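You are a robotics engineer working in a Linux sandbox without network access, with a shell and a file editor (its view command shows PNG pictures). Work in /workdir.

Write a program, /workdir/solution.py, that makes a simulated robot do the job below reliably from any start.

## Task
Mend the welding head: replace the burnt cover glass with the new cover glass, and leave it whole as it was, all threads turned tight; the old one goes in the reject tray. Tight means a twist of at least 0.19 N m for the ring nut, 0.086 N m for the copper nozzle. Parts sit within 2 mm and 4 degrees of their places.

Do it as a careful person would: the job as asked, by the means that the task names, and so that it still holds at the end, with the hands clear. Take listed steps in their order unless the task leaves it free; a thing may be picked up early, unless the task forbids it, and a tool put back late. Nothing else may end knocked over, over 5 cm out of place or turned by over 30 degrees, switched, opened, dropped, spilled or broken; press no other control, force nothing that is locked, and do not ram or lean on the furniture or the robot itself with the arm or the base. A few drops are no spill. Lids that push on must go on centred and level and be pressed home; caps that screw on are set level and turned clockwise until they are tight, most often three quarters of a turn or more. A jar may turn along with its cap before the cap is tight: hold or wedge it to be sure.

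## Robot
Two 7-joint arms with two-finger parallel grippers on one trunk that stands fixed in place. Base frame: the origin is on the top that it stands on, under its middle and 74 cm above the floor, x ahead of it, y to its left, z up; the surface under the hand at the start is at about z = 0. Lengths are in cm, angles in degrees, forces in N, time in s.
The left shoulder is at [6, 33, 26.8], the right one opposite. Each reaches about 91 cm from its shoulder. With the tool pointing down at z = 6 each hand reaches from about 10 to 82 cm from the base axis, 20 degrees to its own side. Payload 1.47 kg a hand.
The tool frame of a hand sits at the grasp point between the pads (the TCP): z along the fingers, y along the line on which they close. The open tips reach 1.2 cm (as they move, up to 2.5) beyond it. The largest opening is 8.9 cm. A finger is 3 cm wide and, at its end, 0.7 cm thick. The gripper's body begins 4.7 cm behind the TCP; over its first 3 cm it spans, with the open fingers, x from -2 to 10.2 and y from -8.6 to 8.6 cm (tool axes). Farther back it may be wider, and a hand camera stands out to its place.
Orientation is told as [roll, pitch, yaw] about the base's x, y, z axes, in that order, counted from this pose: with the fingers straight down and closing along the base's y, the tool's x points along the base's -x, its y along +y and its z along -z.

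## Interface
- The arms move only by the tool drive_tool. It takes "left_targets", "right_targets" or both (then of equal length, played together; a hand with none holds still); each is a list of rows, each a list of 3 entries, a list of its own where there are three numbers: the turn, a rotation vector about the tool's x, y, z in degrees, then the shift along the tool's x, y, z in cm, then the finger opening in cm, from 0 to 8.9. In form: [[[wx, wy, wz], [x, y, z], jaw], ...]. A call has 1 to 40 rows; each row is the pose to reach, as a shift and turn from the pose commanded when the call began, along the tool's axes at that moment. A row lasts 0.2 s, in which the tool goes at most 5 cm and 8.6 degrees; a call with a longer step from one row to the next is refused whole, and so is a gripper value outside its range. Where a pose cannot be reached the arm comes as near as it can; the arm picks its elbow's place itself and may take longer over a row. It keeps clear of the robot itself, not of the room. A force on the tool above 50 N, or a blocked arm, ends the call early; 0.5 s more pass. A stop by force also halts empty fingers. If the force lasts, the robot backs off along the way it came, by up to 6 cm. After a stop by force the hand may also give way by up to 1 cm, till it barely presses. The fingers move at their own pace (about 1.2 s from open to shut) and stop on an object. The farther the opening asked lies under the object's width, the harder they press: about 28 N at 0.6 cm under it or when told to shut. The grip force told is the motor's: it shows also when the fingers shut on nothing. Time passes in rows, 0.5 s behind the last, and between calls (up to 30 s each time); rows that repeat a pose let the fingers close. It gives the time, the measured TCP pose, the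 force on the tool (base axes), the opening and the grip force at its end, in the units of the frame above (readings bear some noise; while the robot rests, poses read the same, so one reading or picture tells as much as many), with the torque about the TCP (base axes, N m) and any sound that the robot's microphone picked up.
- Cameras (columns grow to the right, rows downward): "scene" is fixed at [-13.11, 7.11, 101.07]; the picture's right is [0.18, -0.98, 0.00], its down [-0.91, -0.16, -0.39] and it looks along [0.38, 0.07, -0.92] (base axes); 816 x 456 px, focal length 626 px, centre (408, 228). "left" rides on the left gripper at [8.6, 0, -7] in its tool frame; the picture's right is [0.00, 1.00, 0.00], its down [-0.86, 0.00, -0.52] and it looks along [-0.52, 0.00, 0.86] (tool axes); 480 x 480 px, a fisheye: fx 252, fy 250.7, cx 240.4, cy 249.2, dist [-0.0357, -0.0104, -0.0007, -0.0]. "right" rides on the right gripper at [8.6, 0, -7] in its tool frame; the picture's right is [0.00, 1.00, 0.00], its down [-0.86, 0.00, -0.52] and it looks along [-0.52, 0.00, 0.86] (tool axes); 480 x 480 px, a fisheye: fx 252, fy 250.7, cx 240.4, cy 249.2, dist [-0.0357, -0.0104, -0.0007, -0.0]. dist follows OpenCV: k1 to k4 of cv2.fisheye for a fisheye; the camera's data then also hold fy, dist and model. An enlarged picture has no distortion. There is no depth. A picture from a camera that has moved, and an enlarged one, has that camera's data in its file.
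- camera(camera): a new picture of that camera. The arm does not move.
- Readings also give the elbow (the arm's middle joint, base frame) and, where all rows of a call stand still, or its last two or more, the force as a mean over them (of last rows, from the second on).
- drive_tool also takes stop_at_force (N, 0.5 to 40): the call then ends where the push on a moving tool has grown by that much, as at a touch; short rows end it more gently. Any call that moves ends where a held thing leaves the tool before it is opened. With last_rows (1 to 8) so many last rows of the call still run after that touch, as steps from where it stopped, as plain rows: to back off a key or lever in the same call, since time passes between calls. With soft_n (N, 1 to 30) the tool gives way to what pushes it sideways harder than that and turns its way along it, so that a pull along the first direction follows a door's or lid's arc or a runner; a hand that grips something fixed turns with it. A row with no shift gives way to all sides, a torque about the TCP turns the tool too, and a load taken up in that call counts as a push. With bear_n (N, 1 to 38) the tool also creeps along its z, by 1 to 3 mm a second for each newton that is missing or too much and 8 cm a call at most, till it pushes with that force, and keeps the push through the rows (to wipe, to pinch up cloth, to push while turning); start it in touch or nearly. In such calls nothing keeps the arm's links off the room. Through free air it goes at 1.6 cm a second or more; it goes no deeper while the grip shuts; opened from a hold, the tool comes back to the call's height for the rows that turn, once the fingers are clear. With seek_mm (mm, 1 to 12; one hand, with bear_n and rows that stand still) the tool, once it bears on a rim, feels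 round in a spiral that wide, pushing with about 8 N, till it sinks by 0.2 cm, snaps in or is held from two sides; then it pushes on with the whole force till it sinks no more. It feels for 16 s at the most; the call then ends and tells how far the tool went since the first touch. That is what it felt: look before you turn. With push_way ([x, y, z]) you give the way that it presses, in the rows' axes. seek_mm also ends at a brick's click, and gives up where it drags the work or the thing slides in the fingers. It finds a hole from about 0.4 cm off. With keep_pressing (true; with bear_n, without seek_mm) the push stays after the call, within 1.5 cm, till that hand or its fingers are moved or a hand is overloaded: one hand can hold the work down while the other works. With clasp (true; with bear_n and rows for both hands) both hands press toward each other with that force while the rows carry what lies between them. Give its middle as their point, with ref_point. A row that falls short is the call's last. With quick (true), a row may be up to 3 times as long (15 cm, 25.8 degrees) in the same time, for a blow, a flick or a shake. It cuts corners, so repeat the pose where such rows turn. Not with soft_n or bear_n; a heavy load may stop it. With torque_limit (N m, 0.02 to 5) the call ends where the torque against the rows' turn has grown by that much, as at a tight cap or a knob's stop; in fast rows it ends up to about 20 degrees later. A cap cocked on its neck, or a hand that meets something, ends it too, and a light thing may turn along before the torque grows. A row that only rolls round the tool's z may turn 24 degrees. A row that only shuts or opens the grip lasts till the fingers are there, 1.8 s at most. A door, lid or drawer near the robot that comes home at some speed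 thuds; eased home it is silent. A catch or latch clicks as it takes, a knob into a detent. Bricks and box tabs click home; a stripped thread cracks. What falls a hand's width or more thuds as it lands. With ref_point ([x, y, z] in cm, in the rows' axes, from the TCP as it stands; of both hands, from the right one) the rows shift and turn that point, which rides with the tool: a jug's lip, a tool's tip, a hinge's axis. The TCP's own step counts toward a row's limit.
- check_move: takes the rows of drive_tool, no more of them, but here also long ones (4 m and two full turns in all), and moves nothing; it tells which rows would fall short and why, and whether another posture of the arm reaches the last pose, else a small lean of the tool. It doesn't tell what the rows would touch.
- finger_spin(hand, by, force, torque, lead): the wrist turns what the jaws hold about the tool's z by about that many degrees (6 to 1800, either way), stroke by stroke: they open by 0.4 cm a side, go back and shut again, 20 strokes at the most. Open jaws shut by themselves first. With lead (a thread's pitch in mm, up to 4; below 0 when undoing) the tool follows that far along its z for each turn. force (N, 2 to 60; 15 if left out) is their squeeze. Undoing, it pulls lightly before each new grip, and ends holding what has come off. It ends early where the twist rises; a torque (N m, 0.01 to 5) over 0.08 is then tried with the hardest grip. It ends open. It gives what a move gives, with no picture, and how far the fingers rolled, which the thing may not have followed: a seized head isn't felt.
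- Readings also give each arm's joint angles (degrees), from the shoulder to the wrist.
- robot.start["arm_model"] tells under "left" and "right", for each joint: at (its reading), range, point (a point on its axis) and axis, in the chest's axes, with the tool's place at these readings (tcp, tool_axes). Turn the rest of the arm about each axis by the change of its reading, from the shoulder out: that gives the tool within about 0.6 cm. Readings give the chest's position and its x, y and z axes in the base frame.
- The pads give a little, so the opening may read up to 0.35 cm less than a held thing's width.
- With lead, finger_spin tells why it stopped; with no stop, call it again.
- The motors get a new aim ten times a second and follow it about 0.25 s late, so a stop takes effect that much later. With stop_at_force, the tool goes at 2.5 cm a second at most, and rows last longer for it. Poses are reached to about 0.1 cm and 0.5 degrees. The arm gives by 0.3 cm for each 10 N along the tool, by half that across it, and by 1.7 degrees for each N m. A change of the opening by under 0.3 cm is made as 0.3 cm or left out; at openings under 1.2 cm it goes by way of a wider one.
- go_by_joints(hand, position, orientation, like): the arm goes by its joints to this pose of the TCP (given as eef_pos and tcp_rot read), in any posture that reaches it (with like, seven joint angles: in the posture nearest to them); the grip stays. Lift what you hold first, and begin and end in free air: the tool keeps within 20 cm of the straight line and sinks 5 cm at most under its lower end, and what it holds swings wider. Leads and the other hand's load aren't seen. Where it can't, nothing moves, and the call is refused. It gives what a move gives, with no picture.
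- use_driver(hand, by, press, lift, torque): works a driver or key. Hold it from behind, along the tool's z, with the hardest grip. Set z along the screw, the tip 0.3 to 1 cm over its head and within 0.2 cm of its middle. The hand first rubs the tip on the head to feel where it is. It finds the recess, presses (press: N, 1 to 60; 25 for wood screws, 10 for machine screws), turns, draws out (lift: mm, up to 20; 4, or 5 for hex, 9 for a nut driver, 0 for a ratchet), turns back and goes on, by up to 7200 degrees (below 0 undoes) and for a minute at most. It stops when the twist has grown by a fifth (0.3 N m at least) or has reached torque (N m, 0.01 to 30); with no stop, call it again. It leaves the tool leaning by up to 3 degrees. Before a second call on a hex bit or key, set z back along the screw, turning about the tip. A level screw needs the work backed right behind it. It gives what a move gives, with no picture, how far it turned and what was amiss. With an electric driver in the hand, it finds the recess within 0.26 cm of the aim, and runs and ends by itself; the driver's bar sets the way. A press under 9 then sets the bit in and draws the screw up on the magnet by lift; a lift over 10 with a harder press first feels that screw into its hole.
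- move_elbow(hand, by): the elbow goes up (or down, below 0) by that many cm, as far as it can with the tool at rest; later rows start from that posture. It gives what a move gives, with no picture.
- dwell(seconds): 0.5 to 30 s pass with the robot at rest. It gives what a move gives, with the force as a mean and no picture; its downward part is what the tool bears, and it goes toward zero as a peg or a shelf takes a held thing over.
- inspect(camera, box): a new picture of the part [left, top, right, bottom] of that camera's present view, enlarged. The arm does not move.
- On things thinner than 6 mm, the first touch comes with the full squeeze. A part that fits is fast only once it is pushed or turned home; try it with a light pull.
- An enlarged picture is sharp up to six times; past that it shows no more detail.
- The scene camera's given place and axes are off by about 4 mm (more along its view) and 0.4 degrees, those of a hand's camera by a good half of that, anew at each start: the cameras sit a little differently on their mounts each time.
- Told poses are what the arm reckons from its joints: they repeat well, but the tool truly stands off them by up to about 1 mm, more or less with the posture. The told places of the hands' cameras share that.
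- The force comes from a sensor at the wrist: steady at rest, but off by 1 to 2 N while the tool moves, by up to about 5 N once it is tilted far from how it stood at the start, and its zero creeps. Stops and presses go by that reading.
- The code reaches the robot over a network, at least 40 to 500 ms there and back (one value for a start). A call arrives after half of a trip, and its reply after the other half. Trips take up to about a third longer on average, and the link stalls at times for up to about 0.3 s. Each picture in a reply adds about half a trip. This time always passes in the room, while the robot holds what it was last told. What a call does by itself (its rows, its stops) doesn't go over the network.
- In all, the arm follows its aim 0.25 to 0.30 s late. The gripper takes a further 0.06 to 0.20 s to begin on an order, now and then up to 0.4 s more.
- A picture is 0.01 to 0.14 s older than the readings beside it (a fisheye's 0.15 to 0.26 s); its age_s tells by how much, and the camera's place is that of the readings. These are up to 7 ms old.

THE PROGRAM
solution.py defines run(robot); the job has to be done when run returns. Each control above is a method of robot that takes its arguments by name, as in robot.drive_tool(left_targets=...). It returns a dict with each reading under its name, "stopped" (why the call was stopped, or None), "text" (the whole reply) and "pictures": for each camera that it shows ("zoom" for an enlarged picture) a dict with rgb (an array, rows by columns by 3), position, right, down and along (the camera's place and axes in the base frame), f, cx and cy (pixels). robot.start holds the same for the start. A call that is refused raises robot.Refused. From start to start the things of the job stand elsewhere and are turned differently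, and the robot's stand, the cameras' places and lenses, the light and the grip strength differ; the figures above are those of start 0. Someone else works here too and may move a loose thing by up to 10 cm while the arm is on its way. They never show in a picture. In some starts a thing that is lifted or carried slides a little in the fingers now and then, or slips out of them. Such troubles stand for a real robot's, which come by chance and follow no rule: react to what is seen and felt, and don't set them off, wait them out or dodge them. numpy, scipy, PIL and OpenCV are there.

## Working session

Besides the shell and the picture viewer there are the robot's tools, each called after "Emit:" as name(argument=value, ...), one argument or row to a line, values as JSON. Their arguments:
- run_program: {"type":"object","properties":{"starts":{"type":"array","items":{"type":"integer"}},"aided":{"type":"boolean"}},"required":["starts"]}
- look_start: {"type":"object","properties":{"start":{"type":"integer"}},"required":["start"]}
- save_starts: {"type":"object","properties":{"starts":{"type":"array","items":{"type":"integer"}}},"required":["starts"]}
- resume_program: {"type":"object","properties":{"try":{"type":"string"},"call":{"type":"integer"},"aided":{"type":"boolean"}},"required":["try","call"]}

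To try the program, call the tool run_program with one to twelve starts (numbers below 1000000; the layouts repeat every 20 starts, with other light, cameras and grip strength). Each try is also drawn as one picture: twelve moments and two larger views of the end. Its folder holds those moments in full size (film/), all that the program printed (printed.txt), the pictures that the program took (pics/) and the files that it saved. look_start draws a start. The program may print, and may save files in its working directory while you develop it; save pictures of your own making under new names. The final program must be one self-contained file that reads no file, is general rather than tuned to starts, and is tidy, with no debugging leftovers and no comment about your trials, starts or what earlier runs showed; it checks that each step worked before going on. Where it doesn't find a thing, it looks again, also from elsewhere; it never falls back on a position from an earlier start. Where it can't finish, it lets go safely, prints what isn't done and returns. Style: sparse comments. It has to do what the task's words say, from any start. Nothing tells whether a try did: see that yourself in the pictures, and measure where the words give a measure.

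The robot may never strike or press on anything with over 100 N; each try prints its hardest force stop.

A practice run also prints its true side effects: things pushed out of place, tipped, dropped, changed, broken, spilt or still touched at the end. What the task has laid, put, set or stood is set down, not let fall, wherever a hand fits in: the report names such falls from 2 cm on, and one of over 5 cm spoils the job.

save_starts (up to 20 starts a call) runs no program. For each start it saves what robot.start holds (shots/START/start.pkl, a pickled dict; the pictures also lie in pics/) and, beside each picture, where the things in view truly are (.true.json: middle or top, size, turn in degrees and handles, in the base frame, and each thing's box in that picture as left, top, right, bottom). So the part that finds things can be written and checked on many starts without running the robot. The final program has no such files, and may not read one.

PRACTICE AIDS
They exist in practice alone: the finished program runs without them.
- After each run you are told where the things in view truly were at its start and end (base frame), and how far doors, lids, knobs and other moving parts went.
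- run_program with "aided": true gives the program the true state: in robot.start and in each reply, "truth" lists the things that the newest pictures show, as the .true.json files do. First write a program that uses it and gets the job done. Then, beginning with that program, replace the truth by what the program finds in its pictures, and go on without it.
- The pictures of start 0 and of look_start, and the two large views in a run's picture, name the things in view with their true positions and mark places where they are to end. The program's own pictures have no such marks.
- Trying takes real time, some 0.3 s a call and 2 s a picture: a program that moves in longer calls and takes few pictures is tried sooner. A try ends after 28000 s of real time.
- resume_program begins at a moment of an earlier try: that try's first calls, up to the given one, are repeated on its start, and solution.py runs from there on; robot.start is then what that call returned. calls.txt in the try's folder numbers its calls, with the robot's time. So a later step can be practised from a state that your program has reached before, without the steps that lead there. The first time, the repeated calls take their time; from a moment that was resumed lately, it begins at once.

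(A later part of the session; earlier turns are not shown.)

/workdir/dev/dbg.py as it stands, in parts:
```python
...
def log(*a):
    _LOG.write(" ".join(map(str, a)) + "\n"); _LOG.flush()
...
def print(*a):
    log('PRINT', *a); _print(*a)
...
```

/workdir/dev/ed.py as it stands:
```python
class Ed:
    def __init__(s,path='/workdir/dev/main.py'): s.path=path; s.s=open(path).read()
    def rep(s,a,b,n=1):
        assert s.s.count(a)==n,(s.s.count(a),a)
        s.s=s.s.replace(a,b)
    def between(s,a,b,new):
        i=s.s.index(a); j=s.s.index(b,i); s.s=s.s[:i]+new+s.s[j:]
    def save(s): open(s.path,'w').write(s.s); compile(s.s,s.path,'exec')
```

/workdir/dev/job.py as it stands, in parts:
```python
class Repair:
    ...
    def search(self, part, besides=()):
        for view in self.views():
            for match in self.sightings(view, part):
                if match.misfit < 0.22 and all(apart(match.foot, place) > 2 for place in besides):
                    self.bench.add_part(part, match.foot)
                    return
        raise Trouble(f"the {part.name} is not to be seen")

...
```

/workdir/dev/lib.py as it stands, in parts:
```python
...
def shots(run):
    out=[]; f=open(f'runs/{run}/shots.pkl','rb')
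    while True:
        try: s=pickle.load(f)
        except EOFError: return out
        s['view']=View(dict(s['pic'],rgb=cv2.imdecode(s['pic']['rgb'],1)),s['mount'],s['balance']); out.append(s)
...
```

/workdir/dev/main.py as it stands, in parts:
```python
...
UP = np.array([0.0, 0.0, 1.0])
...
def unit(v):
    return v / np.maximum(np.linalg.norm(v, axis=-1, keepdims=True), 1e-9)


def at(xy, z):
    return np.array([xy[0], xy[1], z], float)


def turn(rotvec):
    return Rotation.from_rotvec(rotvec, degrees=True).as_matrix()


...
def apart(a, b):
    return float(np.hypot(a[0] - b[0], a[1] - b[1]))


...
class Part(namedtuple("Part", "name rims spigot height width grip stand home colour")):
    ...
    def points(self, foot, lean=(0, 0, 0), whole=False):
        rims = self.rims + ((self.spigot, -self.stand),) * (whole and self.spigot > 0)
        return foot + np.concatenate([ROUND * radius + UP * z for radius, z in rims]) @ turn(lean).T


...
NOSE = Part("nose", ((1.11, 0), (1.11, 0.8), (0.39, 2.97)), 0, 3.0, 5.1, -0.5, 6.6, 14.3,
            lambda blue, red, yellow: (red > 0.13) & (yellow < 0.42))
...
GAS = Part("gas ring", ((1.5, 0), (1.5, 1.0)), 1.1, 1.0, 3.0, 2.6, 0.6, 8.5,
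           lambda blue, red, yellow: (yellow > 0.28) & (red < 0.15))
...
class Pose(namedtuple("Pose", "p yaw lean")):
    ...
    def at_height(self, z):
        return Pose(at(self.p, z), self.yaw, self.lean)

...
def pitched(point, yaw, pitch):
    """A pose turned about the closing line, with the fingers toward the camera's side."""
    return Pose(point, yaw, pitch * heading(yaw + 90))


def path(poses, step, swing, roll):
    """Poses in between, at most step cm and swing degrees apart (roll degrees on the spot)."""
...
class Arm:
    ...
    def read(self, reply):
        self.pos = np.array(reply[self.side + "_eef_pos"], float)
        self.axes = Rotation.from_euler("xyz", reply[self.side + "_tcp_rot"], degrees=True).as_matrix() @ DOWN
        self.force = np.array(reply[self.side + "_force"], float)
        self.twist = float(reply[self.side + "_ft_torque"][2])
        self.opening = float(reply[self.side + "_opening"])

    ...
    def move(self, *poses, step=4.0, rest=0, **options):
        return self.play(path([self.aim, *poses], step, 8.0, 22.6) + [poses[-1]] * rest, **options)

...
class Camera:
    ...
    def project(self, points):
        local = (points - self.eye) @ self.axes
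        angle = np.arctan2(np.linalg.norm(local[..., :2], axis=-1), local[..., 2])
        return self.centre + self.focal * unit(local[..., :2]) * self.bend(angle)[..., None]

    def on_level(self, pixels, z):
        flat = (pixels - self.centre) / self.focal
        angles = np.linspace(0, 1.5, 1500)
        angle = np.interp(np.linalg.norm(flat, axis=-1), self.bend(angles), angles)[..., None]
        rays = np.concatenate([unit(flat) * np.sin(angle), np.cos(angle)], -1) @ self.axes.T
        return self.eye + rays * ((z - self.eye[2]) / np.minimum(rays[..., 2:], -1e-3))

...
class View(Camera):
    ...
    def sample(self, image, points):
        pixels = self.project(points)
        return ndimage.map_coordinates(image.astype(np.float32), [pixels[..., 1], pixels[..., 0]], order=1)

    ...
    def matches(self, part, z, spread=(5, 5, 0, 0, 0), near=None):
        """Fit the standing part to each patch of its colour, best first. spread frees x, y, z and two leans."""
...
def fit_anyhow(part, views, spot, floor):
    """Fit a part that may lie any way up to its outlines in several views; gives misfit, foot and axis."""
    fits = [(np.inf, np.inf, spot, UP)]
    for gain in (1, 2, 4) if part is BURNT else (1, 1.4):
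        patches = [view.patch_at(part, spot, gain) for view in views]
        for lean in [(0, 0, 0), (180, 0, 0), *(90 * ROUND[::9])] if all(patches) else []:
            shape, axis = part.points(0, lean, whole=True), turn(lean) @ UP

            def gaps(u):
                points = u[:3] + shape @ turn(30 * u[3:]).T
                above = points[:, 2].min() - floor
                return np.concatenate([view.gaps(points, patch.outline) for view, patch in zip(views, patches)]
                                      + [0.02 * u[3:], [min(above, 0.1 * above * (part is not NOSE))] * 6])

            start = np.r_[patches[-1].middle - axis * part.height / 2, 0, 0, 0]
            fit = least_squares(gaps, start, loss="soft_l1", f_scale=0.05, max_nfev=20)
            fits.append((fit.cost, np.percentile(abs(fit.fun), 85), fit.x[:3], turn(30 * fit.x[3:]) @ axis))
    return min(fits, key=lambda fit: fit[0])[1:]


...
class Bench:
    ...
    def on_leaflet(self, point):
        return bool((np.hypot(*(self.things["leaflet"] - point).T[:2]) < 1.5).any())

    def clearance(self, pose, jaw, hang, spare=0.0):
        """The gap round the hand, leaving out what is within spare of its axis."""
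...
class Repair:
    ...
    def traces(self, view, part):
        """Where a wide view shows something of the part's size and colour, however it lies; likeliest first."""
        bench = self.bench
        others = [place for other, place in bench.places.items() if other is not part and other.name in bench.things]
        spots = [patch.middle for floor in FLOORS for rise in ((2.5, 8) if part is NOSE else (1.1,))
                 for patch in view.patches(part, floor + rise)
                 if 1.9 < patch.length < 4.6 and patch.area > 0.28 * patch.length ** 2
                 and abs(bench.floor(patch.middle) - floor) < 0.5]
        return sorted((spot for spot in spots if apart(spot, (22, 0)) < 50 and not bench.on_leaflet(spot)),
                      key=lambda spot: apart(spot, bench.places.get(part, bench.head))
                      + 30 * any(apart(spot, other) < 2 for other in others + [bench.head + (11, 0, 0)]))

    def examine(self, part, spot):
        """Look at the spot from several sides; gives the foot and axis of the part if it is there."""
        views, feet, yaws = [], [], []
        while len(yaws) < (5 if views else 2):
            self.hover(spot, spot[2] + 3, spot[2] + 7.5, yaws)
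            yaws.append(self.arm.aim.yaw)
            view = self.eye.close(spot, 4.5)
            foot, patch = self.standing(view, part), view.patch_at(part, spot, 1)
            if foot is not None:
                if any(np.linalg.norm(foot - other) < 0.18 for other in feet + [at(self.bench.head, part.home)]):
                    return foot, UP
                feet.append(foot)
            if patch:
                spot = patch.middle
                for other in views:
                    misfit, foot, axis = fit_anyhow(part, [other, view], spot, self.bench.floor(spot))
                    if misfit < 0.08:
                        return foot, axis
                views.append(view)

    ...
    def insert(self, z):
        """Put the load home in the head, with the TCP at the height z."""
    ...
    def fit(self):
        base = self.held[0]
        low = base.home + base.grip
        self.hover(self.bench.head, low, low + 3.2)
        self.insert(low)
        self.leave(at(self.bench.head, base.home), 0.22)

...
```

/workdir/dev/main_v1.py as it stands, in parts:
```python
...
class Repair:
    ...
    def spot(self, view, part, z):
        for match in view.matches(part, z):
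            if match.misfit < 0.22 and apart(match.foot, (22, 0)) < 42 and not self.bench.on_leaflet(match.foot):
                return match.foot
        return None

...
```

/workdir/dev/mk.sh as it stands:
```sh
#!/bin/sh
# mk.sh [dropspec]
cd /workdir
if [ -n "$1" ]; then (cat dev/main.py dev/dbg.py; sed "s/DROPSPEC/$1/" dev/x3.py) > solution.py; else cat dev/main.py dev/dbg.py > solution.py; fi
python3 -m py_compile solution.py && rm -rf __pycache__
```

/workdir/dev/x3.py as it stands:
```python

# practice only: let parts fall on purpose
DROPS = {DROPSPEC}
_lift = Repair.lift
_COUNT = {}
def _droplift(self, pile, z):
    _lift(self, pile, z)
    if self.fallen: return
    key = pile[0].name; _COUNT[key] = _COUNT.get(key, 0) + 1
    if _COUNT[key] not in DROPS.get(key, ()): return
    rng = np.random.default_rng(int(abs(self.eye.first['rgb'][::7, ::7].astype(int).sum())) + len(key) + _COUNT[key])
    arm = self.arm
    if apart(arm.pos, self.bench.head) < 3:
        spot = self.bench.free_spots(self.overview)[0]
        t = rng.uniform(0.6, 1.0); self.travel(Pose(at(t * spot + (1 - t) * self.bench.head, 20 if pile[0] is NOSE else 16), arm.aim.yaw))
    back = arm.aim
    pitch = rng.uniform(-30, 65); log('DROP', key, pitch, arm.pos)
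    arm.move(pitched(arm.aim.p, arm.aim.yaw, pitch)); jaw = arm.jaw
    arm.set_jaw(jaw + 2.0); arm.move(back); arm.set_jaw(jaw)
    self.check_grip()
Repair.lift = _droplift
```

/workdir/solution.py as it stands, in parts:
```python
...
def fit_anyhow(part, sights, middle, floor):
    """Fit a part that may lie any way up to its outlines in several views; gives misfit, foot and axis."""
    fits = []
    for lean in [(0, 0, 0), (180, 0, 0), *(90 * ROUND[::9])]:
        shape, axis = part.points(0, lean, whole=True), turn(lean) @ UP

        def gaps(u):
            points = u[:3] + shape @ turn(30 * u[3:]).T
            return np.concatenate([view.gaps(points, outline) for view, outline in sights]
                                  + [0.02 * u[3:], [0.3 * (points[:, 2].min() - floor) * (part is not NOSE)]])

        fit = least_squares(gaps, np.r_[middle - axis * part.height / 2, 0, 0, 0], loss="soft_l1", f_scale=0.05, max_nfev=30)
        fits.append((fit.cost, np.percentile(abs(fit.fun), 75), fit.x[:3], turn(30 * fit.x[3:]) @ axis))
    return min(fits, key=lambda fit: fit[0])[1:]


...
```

```bash
cd /workdir && python3 - <<'E'
import sys; sys.path.insert(0,'/workdir/dev')
from ed import Ed
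e=Ed()
e.rep('np.percentile(abs(fit.fun), 85)','np.percentile(abs(fit.fun), 75)')
e.rep('''                    if misfit < 0.08:
                        return foot, axis''','''                    if misfit < 0.11:
                        return foot, axis''')
e.between('        others = [place for other','        spots = [patch.middle','''        known = np.array([bench.head + (11, 0, -11)] + [place + UP * other.height / 2 for other, place in bench.places.items()
                                                       if other is not part and other.name in bench.things])
''')
e.between('        return sorted((spot for spot in spots if apart(spot, (22, 0))','    def examine(self','''
        def doubt(spot):
            taken = np.linalg.norm(view.on_level(view.project(known), spot[2]) - spot, axis=1).min() < 2
            return 40 * taken + apart(spot, bench.places.get(part, bench.head))

        return sorted((spot for spot in spots if apart(spot, (22, 0)) < 50 and not bench.on_leaflet(spot)), key=doubt)

''')
e.save()
e=Ed('/workdir/dev/x3.py')
e.rep("20 if pile[0] is NOSE else 16), arm.aim.yaw))","20 if pile[0] is NOSE else 16), arm.aim.yaw))\n        if pile[0] is not NOSE and self.bench.clearance(arm.aim.at_height(8), 4, 3.5) > 2: arm.move(arm.aim.at_height(8))")
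e.rep("rng.uniform(-30, 65)","rng.uniform(20, 60) if pile[0] is NOSE else rng.uniform(45, 68)")
e.rep("    arm.move(pitched(arm.aim.p, arm.aim.yaw, pitch)); jaw","    while self.bench.clearance(pitched(arm.aim.p, arm.aim.yaw, pitch), 5, 3) < 1: pitch -= 5\n    arm.move(pitched(arm.aim.p, arm.aim.yaw, pitch)); jaw")
e.save()
E
dev/mk.sh "'gas ring': (1,), 'new glass': (1,), 'burnt glass': (1,)"
```

```text
(no output)
```

Emit:
run_program(
  starts=[57,59,42,53],
  aided=true,
)

```text
start 57: the program ran to its end; ended at 205 s after 164 calls; force stops 0; side effects: none; picture: runs/027_start57/film.png
truly, at the start (base frame, cm): new cover glass middle [18.1, 5.2, 0.8], turned -49.0 degrees; nose cone middle [22.0, 20.0, 11.4], turned -90.0 degrees; spatter shield middle [22.0, 20.0, 13.9], turned -90.0 degrees; ring nut middle [22.0, 20.0, 9.0], turned -90.0 degrees; copper nozzle middle [22.0, 20.0, 15.8], turned -90.0 degrees; reject tray top [24.4, -9.4, 0.4], turned 125.0 degrees; leaflet middle [44.4, 29.9, 13.3], turned -81.0 degrees; reject tray middle [24.4, -9.4, 1.3], turned 125.0 degrees
truly, at the end (base frame, cm): new cover glass middle [18.1, 5.2, 0.8], turned -49.0 degrees; gas ring middle [29.7, -7.8, 0.8], turned 150.0 degrees; seal ring middle [56.4, -20.2, 0.8], turned -7.0 degrees; nose cone middle [31.0, 0.1, 3.8], turned -90.0 degrees; spatter shield middle [31.0, 0.1, 6.3], turned -90.0 degrees; ring nut middle [31.0, 0.1, 2.3], turned -122.0 degrees; copper nozzle middle [31.0, 0.1, 8.1], turned -90.0 degrees; burnt cover glass middle [22.0, 20.0, 7.7], turned -91.0 degrees; reject tray top [23.4, -10.1, 0.4], turned 116.0 degrees; reject tray middle [23.4, -10.1, 1.3], turned 116.0 degrees; leaflet middle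 [44.4, 29.9, 13.3], turned -81.0 degrees
Trying again: the gas ring slipped out of the fingers
Stopped: the seal ring is not to be found. Not done: take the rings out; put the burnt glass in the tray; fit the new glass; put the rings back; screw the nose on tight
t 205.0 calls 164

start 59: the program ran to its end; ended at 607 s after 329 calls; force stops 0; side effects: none; picture: runs/027_start59/film.png
truly, at the start (base frame, cm): new cover glass middle [37.2, -2.9, 0.8], turned -74.0 degrees; nose cone middle [32.0, 20.0, 11.4], turned -90.0 degrees; spatter shield middle [32.0, 20.0, 13.9], turned -90.0 degrees; ring nut middle [32.0, 20.0, 9.0], turned -90.0 degrees; copper nozzle middle [32.0, 20.0, 15.8], turned -90.0 degrees; reject tray top [38.6, -13.3, 0.4], turned -97.0 degrees; leaflet middle [54.8, 23.2, 13.3], turned -100.0 degrees; reject tray middle [38.6, -13.3, 1.3], turned -97.0 degrees
truly, at the end (base frame, cm): new cover glass middle [37.2, -2.9, 0.8], turned -74.0 degrees; gas ring middle [43.9, -25.9, 1.5], turned -29.0 degrees; seal ring middle [23.0, -8.0, 0.8], turned -90.0 degrees; nose cone middle [27.0, 6.0, 3.8], turned -90.0 degrees; spatter shield middle [27.0, 6.0, 6.3], turned -90.0 degrees; ring nut middle [27.0, 6.0, 2.3], turned -124.0 degrees; copper nozzle middle [27.0, 6.0, 8.1], turned -90.0 degrees; burnt cover glass middle [32.0, 20.0, 7.7], turned -91.0 degrees; reject tray top [38.6, -13.3, 0.4], turned -97.0 degrees; leaflet middle [54.8, 23.2, 13.3], turned -100.0 degrees
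Trying again: the gas ring slipped out of the fingers
Trying again: the gas ring is not between the fingers
Stopped: the gas ring cannot be stood up. Not done: take the rings out; put the burnt glass in the tray; fit the new glass; put the rings back; screw the nose on tight
t 606.8 calls 329

start 42: the program ran to its end; ended at 360 s after 296 calls; force stops 0; side effects: none; picture: runs/027_start42/film.png
truly, at the start (base frame, cm): new cover glass middle [12.1, 0.9, 0.8], turned 85.0 degrees; nose cone middle [27.0, 25.0, 11.4], turned -90.0 degrees; spatter shield middle [27.0, 25.0, 13.9], turned -90.0 degrees; ring nut middle [27.0, 25.0, 9.0], turned -90.0 degrees; copper nozzle middle [27.0, 25.0, 15.8], turned -90.0 degrees; reject tray top [21.6, 7.5, 0.4], turned -84.0 degrees; leaflet middle [51.1, 30.2, 13.3], turned -71.0 degrees; reject tray middle [21.6, 7.5, 1.3], turned -84.0 degrees; bench bin middle [58.0, 67.0, 4.3], turned -90.0 degrees
truly, at the end (base frame, cm): new cover glass middle [27.0, 25.0, 7.7], turned -14.0 degrees; nose cone middle [27.0, 24.9, 11.4], turned -91.0 degrees; spatter shield middle [27.0, 24.9, 13.9], turned -91.0 degrees; ring nut middle [27.0, 25.0, 9.0], turned -118.0 degrees; copper nozzle middle [27.0, 24.9, 15.8], turned -91.0 degrees; burnt cover glass middle [21.6, 7.5, 1.2], turned -70.0 degrees; reject tray top [21.6, 7.5, 0.4], turned -84.0 degrees; leaflet middle [51.1, 30.2, 13.3], turned -71.0 degrees; reject tray middle [21.6, 7.5, 1.3], turned -84.0 degrees
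Trying again: the gas ring slipped out of the fingers
Trying again: the burnt glass slipped out of the fingers
Trying again: the new glass slipped out of the fingers
The cover glass is replaced and the ring nut is tight.
t 360.1 calls 296

start 53: the program ran to its end; ended at 326 s after 277 calls; force stops 0; side effects: none; picture: runs/027_start53/film.png
truly, at the start (base frame, cm): new cover glass middle [23.2, 10.2, 0.8], turned -129.0 degrees; nose cone middle [27.0, 20.0, 11.4], turned -90.0 degrees; spatter shield middle [27.0, 20.0, 13.9], turned -90.0 degrees; ring nut middle [27.0, 20.0, 9.0], turned -90.0 degrees; copper nozzle middle [27.0, 20.0, 15.8], turned -90.0 degrees; reject tray top [31.9, -1.4, 0.4], turned -116.0 degrees; leaflet middle [51.4, 11.7, 13.3], turned -85.0 degrees; reject tray middle [31.9, -1.4, 1.3], turned -116.0 degrees
truly, at the end (base frame, cm): new cover glass middle [27.0, 20.0, 7.7], turned 126.0 degrees; gas ring middle [15.1, 20.5, 0.8], turned -110.0 degrees; seal ring middle [26.7, 20.0, 8.7], turned -101.0 degrees; nose cone middle [19.0, -2.0, 3.8], turned -61.0 degrees; spatter shield middle [19.0, -2.0, 6.3], turned -61.0 degrees; ring nut middle [19.0, -2.0, 2.3], turned -93.0 degrees; copper nozzle middle [19.0, -2.0, 8.1], turned -61.0 degrees; burnt cover glass middle [32.1, -1.4, 1.2], turned -108.0 degrees; reject tray top [31.9, -1.4, 0.4], turned -116.0 degrees; leaflet middle [51.4, 11.7, 13.3], turned -85.0 degrees; reject tray middle [31.9, -1.4, 1.3], turned -116.0 degrees
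Trying again: the gas ring slipped out of the fingers
Trying again: the burnt glass slipped out of the fingers
Trying again: the new glass slipped out of the fingers
Stopped: the seal ring cannot be made out. Not done: put the rings back; screw the nose on tight
t 325.8 calls 277
```

```bash
cd /workdir && cat > dev/M.py <<'E'
import sys,re
lines=open(f'/workdir/runs/{sys.argv[1]}/log.txt').read().split('\n')
state={}; shown={}; on=False; out=[]
for l in lines:
    l=l.strip()
    m=re.match(r'\* (gas|seal|burnt|new|ring nut|reject)[a-z ]* (\[.*\] tilt \d+)',l)
    if m: state[m.group(1)]=m.group(2); continue
    if 'DROP' in l or 'slipped' in l: on=True
    if not on: continue
    if re.search('DROP|PRINT|anyhow|> examine|take_fallen|< touch|< locate|> fit|> discard|> lay_aside|force on the tool (rose|was|exce)',l) or ('stopped' in l and 'as much as was' not in l and 'torque' not in l):
        ch=[f'{k} {v}' for k,v in state.items() if shown.get(k)!=v]; shown=dict(state)
        if ch: out.append('   * '+'; '.join(ch))
        out.append(l[:150])
a=int(sys.argv[2]) if len(sys.argv)>2 else 0; b=int(sys.argv[3]) if len(sys.argv)>3 else 999
print('\n'.join(out[a:b]))
E
python3 dev/M.py 027_start57 0 8; echo;  python3 dev/M.py 027_start59 0 64; echo; python3 dev/M.py 027_start53
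```

```text
   * new [18.1, 5.2, 0.8] tilt 0; ring nut [31.0, 0.1, 2.3] tilt 0; reject [24.4, -9.4, 1.3] tilt 0; gas [32.3, -3.6, 13.6] tilt 0; seal [32.4, -3.6, 14.6] tilt 0; burnt [22.0, 20.0, 7.7] tilt 0
DROP gas ring 57.7372555459947 [32.41 -3.61 16.  ]
   * reject [23.4, -10.1, 1.3] tilt 0; gas [29.7, -7.8, 0.8] tilt 0; seal [56.4, -20.2, 0.8] tilt 180
PRINT Trying again: the gas ring slipped out of the fingers
> examine (seal ring, [33.73  1.17  1.5 ])
> examine (seal ring, [ 55.3  -19.89   1.5 ])
> examine (seal ring, [33.2  -3.01  1.1 ])
anyhow seal ring 0.235 ([31.06  0.48  7.11], [ 0.6  -0.73 -0.33])

   * new [37.2, -2.9, 0.8] tilt 0; ring nut [27.0, 6.0, 2.3] tilt 0; reject [38.6, -13.3, 1.3] tilt 0; gas [21.1, 18.1, 5.7] tilt 0; seal [21.1, 18.1, 6.6] tilt 0; burnt [32.0, 20.0, 7.7] tilt 0
DROP gas ring 62.48936854486303 [21.15 18.1   8.06]
   * gas [18.8, 18.0, 0.8] tilt 0; seal [13.3, 18.0, 0.8] tilt 0
PRINT Trying again: the gas ring slipped out of the fingers
> examine (seal ring, [13.3  17.98  1.1 ])
< locate  = ([13.3  18.04  0.6 ], [0. 0. 1.])
   * seal [13.3, 18.1, 5.5] tilt 0
> lay_aside ()
   * seal [23.0, -8.0, 0.8] tilt 0
< touch_down  = 0.03
> examine (gas ring, [18.65 17.87  1.1 ])
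anyhow gas ring 0.031 ([19.04 18.03  1.08], [ 0.04  0.03 -1.  ])
< locate  = ([19.04 18.03  1.08], [ 0.04  0.03 -1.  ])
> take_fallen (gas ring, [19.04 18.03  1.08], [ 0.04  0.03 -1.  ])
   * gas [19.0, 19.0, 7.7] tilt 22
< take_fallen  = (0, 66.22)
   * gas [25.0, -21.8, 1.9] tilt 88
< touch_down  = -1.61
   * gas [24.9, -21.8, 1.5] tilt 90
> examine (gas ring, [ 24.85 -22.05   1.1 ])
anyhow gas ring 0.101 ([ 24.93 -21.65   1.43], [-0.03 -1.    0.07])
< locate  = ([ 24.93 -21.65   1.43], [-0.03 -1.    0.07])
> take_fallen (gas ring, [ 24.93 -21.65   1.43], [-0.03 -1.    0.07])
   * gas [24.9, -22.5, 7.8] tilt 68
< take_fallen  = (0, 64.02)
   * gas [32.2, -26.7, 0.9] tilt 4
< touch_down  = -1.12
   * gas [32.2, -26.7, 0.8] tilt 0
> examine (gas ring, [ 32.19 -26.74   1.1 ])
anyhow gas ring 0.055 ([ 32.28 -26.79   1.42], [ 0.03 -0.01 -1.  ])
< locate  = ([ 32.28 -26.79   1.42], [ 0.03 -0.01 -1.  ])
> take_fallen (gas ring, [ 32.28 -26.79   1.42], [ 0.03 -0.01 -1.  ])
   * gas [33.1, -27.0, 7.9] tilt 22
< take_fallen  = (0, 66.15)
   * gas [25.0, -21.8, 1.9] tilt 88
< touch_down  = -1.61
   * gas [25.1, -18.8, 0.8] tilt 0
> examine (gas ring, [ 25.11 -18.77   1.1 ])
anyhow gas ring 0.054 ([ 25.16 -18.81   1.41], [ 0.01 -0.03 -1.  ])
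< locate  = ([ 25.16 -18.81   1.41], [ 0.01 -0.03 -1.  ])
> take_fallen (gas ring, [ 25.16 -18.81   1.41], [ 0.01 -0.03 -1.  ])
   * gas [24.8, -18.0, 7.9] tilt 22
< take_fallen  = (0, 70.04)
   * gas [29.9, -24.1, 2.2] tilt 92
< touch_down  = -1.64
   * gas [27.6, -22.1, 0.8] tilt 0
> examine (gas ring, [ 27.57 -22.13   1.1 ])
anyhow gas ring 0.055 ([ 27.67 -22.12   1.42], [ 0.03 -0.02 -1.  ])
< locate  = ([ 27.67 -22.12   1.42], [ 0.03 -0.02 -1.  ])
> take_fallen (gas ring, [ 27.67 -22.12   1.42], [ 0.03 -0.02 -1.  ])
   * gas [27.0, -21.6, 7.9] tilt 22
< take_fallen  = (0, 70.05)
   * gas [33.0, -26.9, 2.2] tilt 92
< touch_down  = -1.65
   * gas [29.6, -25.6, 0.8] tilt 0
> examine (gas ring, [ 29.54 -25.65   1.1 ])
anyhow gas ring 0.053 ([ 29.62 -25.61   1.42], [ 0.03 -0.02 -1.  ])
< locate  = ([ 29.62 -25.61   1.42], [ 0.03 -0.02 -1.  ])
> take_fallen (gas ring, [ 29.62 -25.61   1.42], [ 0.03 -0.02 -1.  ])
   * gas [30.3, -26.0, 7.8] tilt 22
< take_fallen  = (0, 66.19)
   * gas [44.1, -26.0, 1.9] tilt 88
< touch_down  = -1.64
   * gas [43.9, -25.9, 1.5] tilt 90

   * new [23.2, 10.2, 0.8] tilt 0; ring nut [19.0, -2.0, 2.3] tilt 0; reject [31.9, -1.4, 1.3] tilt 0; gas [17.3, 18.4, 5.4] tilt 0; seal [17.3, 18.4, 6.4] tilt 0; burnt [27.0, 20.0, 7.7] tilt 0
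DROP gas ring 64.04157275409548 [17.28 18.38  7.96]
   * gas [14.9, 18.4, 0.8] tilt 0; seal [14.9, 18.4, 1.8] tilt 0
PRINT Trying again: the gas ring slipped out of the fingers
> examine (seal ring, [15.08 18.31  1.1 ])
< locate  = ([14.95 18.33  1.6 ], [0. 0. 1.])
   * gas [14.9, 18.3, 6.6] tilt 0; seal [14.9, 18.3, 7.6] tilt 0
> lay_aside ()
   * gas [15.0, 18.0, 0.8] tilt 0; seal [15.0, 18.0, 1.8] tilt 0
< touch_down  = 0.01
   * burnt [27.0, -10.8, 13.3] tilt 2
DROP burnt glass 45.311411993739725 [ 27.   -10.81  15.94]
   * burnt [25.7, -15.3, 0.8] tilt 0
PRINT Trying again: the burnt glass slipped out of the fingers
> examine (burnt glass, [ 25.54 -15.3    1.5 ])
< locate  = ([ 25.63 -15.26   0.  ], [0. 0. 1.])
   * burnt [25.7, -15.4, 5.5] tilt 0
> discard ()
   * burnt [32.1, -1.4, 1.2] tilt 0
< touch_down  = -0.01
   * new [23.1, 10.1, 5.5] tilt 0
DROP new glass 58.147994681301945 [23.12 10.08  8.11]
   * new [22.7, 9.6, 0.8] tilt 0
PRINT Trying again: the new glass slipped out of the fingers
> examine (new glass, [22.57  9.47  1.1 ])
< locate  = ([22.73  9.68  0.  ], [0. 0. 1.])
   * new [22.7, 9.6, 5.6] tilt 0
> fit ()
   * new [27.0, 20.0, 7.7] tilt 0
< touch_down  = -0.06
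   * gas [15.0, 18.0, 6.6] tilt 0; seal [15.0, 18.0, 7.6] tilt 0
> fit ()
   * gas [15.1, 20.5, 0.8] tilt 0; seal [26.8, 20.0, 9.4] tilt 1
< touch_down  = -0.40
   * seal [26.7, 20.0, 8.7] tilt 0
> examine (seal ring, [27.12 19.1   6.8 ])
anyhow seal ring 0.012 ([26.7  20.    8.46], [-0.01  0.01  1.  ])
< locate  = ([26.7  20.    8.46], [-0.01  0.01  1.  ])
> examine (seal ring, [27.16 19.04  6.8 ])
anyhow seal ring 0.026 ([26.71 19.95  8.4 ], [-0.02 -0.01  1.  ])
< locate  = ([26.71 19.95  8.4 ], [-0.02 -0.01  1.  ])
> examine (seal ring, [27.22 19.04  6.8 ])
anyhow seal ring 0.027 ([26.73 19.96  8.38], [-0.02 -0.01  1.  ])
< locate  = ([26.73 19.96  8.38], [-0.02 -0.01  1.  ])
> examine (seal ring, [27.17 19.    6.8 ])
anyhow seal ring 0.014 ([26.68 19.99  8.43], [-0.    0.03  1.  ])
< locate  = ([26.68 19.99  8.43], [-0.    0.03  1.  ])
PRINT Stopped: the seal ring cannot be made out. Not done: put the rings back; screw the nose on tight
PRINT t 325.8 calls 277
```

```bash
cd /workdir && grep -n "left the tool" runs/027_start53/log.txt | cut -c1-200; grep -A14 "examine (seal ring, \[ 55" runs/027_start57/log.txt | cut -c1-170; cat > dev/t18.py <<'E'
exec(open('/workdir/dev/lib.py').read())
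S=[s for s in shots('027_start59') if s['kind']=='close' and len(s['args'])>1 and apart(s['args'][0],s['truth']['gas ring'][0])<2]
rows=[[],[]]
for s in S[:6]:
    v=s['view']; c=np.array(s['truth']['gas ring'][0]); print(s['call'],s['truth']['gas ring'],[(m.foot.round(2),round(m.misfit,3)) for m in v.matches(GAS,0.6)[:1]])
    im=v.picture['rgb'].copy()
    if s['truth']['gas ring'][1]==0:
        for u in v.project(GAS.points(at(c,0.6),whole=True)): cv2.circle(im,tuple(np.round(u).astype(int)),1,(255,0,255),-1)
    rows[0].append(im[110:370,110:370]); rows[1].append(np.dstack([GAS.colour(*v.tints)*255]*3).astype(np.uint8)[110:370,110:370])
save('dev/o.png',rows,320)
E
python3 dev/t18.py
```

```text
> examine (seal ring, [ 55.3  -19.89   1.5 ])
> hover ([ 55.3  -19.89   1.5 ], 4.50, 9.00, ())
    [113] t=140.6 n=6 p=[28.0, -15.98, 35.98] rpy=[0.0, 0.1, -0.1] F=[0.1, 0.3, -0.1] T=0.01 o=4.22 g=0.0 
    [114] camera 
> traces (view, seal ring)
< traces  = ([ 55.37 -20.36   1.5 ], [ 55.37 -20.36   1.5 ], [ 55.37 -20.47   1.5 ], [ 55.72 -20.4    1.1 ], [ 55.72 -20.4    1.1 ], [ 55.72 -20.51   1.1 ], [32.77  2.4  
    [116] t=143.4 n=10 p=[27.04, 16.06, 35.94] rpy=[-0.1, 0.0, -0.1] F=[-0.1, 0.3, 0.1] T=0.02 o=4.22 g=0.1 
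    [117] camera 
> traces (view, seal ring)
< traces  = ([ 55.28 -19.45   1.5 ], [ 55.28 -19.45   1.5 ], [ 55.28 -19.45   1.5 ], [ 55.64 -19.8    1.1 ], [ 55.64 -19.8    1.1 ], [ 55.64 -19.8    1.1 ], [33.2  -3.01 
> examine (seal ring, [33.2  -3.01  1.1 ])
> hover ([33.2  -3.01  1.1 ], 4.10, 8.60, ())
    [119] t=148.8 n=22 p=[32.07, 0.55, 18.84] rpy=[0.1, 0.1, -171.3] F=[0.0, 0.4, 0.1] T=0.01 o=4.22 g=0.1 
    [120] t=150.8 n=7 p=[33.23, -2.99, 12.67] rpy=[0.2, -0.1, 150.1] F=[-0.1, 0.2, 0.2] T=0.01 o=4.22 g=0.0 
    [121] inspect 
140 ([18.8, 18.0, 0.8], 0, -88.0) [(array([18.83, 18.05,  0.6 ]), np.float64(0.119))]
143 ([18.8, 18.0, 0.8], 0, -88.0) [(array([18.81, 18.05,  0.6 ]), np.float64(0.124))]
165 ([24.9, -21.8, 1.5], 90, 0.0) [(array([ 25.24, -22.06,   0.6 ]), np.float64(0.366))]
168 ([24.9, -21.8, 1.5], 90, 0.0) [(array([ 25.02, -22.32,   0.6 ]), np.float64(0.271))]
192 ([32.2, -26.7, 0.8], 0, 134.0) [(array([ 32.3 , -26.77,   0.6 ]), np.float64(0.13))]
195 ([32.2, -26.7, 0.8], 0, 134.0) [(array([ 32.26, -26.8 ,   0.6 ]), np.float64(0.228))]
```

View /workdir/dev/o.png

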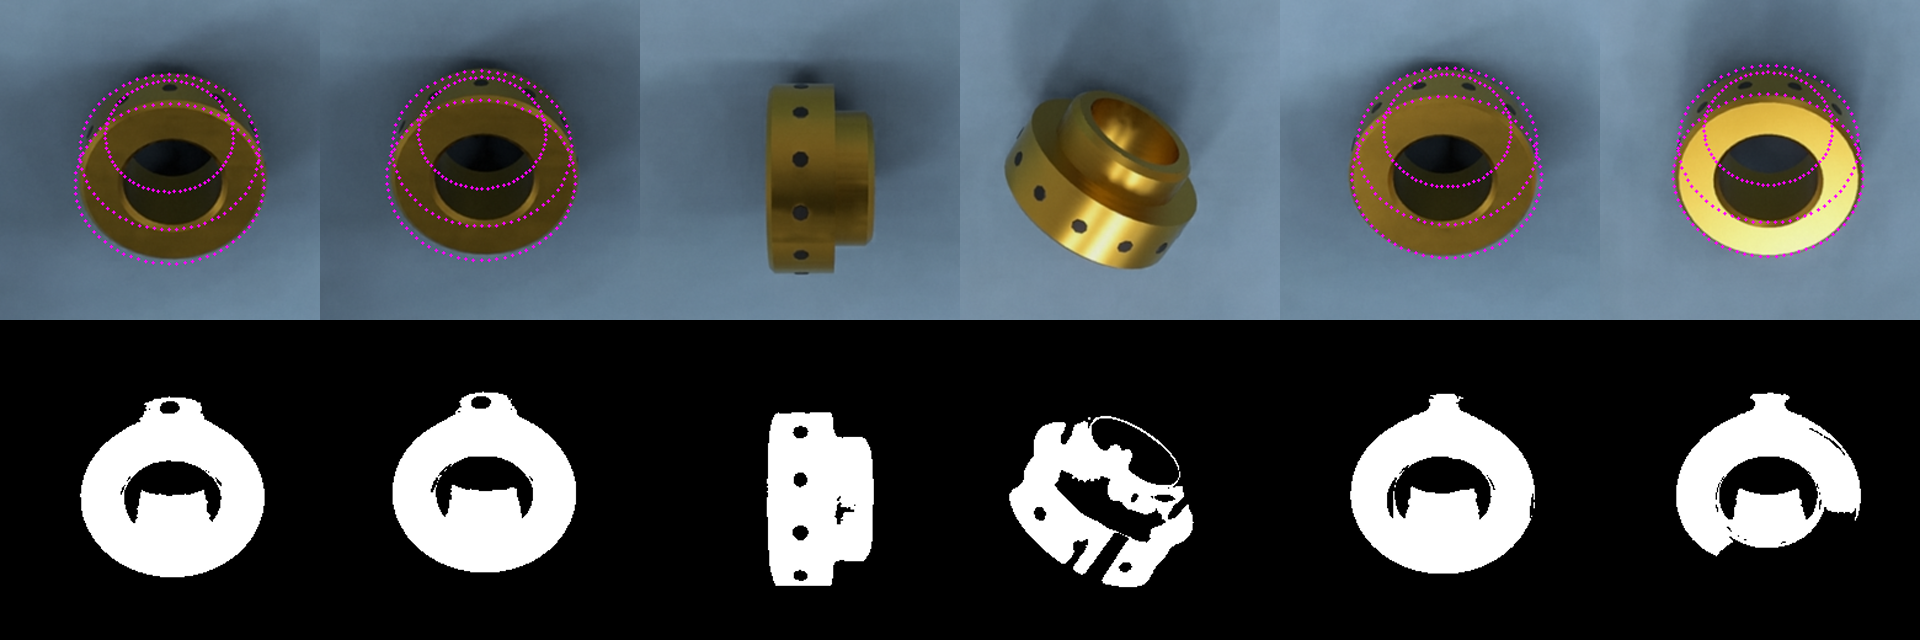

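```bash
cd /workdir && cat > dev/t19.py <<'E'
exec(open('/workdir/dev/lib.py').read())
col=lambda blue, red, yellow: (yellow > 0.12) & (red < 0.24) & (blue < -0.1)
rows=[[],[],[],[]]
for run in ['027_start53','024_start42','024_start43','024_start46','024_start50','024_start52','024_start55','024_start56']:
    S=[s for s in shots(run) if s['kind']=='close' and len(s['held'])==2]
    v=S[-1]['view']; s=S[-1]
    foot=s['pos']-UP*2.6; near=unit((v.eye-foot)*[1,1,0])
    pts=np.array([foot+1.5*turn(UP*a)@near+UP*z for a in range(-40,41,10) for z in (0.2,0.4,0.6,0.8)])
    print(run,v.sample(col(*v.tints),pts).mean().round(2),v.sample(GAS.colour(*v.tints),pts).mean().round(2))
    im=v.picture['rgb'].copy()
    for u in v.project(pts): cv2.circle(im,tuple(np.round(u).astype(int)),2,(255,0,255),-1)
    rows[0].append(im); rows[1].append(np.dstack([col(*v.tints)*255]*3).astype(np.uint8))
S=[s for s in shots('027_start59') if s['kind']=='close' and len(s['args'])>1 and apart(s['args'][0],s['truth']['gas ring'][0])<2]
S=S[:6]+[s for s in shots('024_start53') if s['call']==150]
for s in S:
    v=s['view']; rows[2].append(v.picture['rgb']); rows[3].append(np.dstack([col(*v.tints)*255]*3).astype(np.uint8))
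save('dev/o.png',rows,230)
E
python3 dev/t19.py
```

```text
027_start53 0.0 0.0
024_start42 0.96 0.78
024_start43 0.92 0.68
024_start46 1.0 0.79
024_start50 1.0 0.86
024_start52 0.96 0.83
024_start55 0.92 0.76
024_start56 0.94 0.89
```

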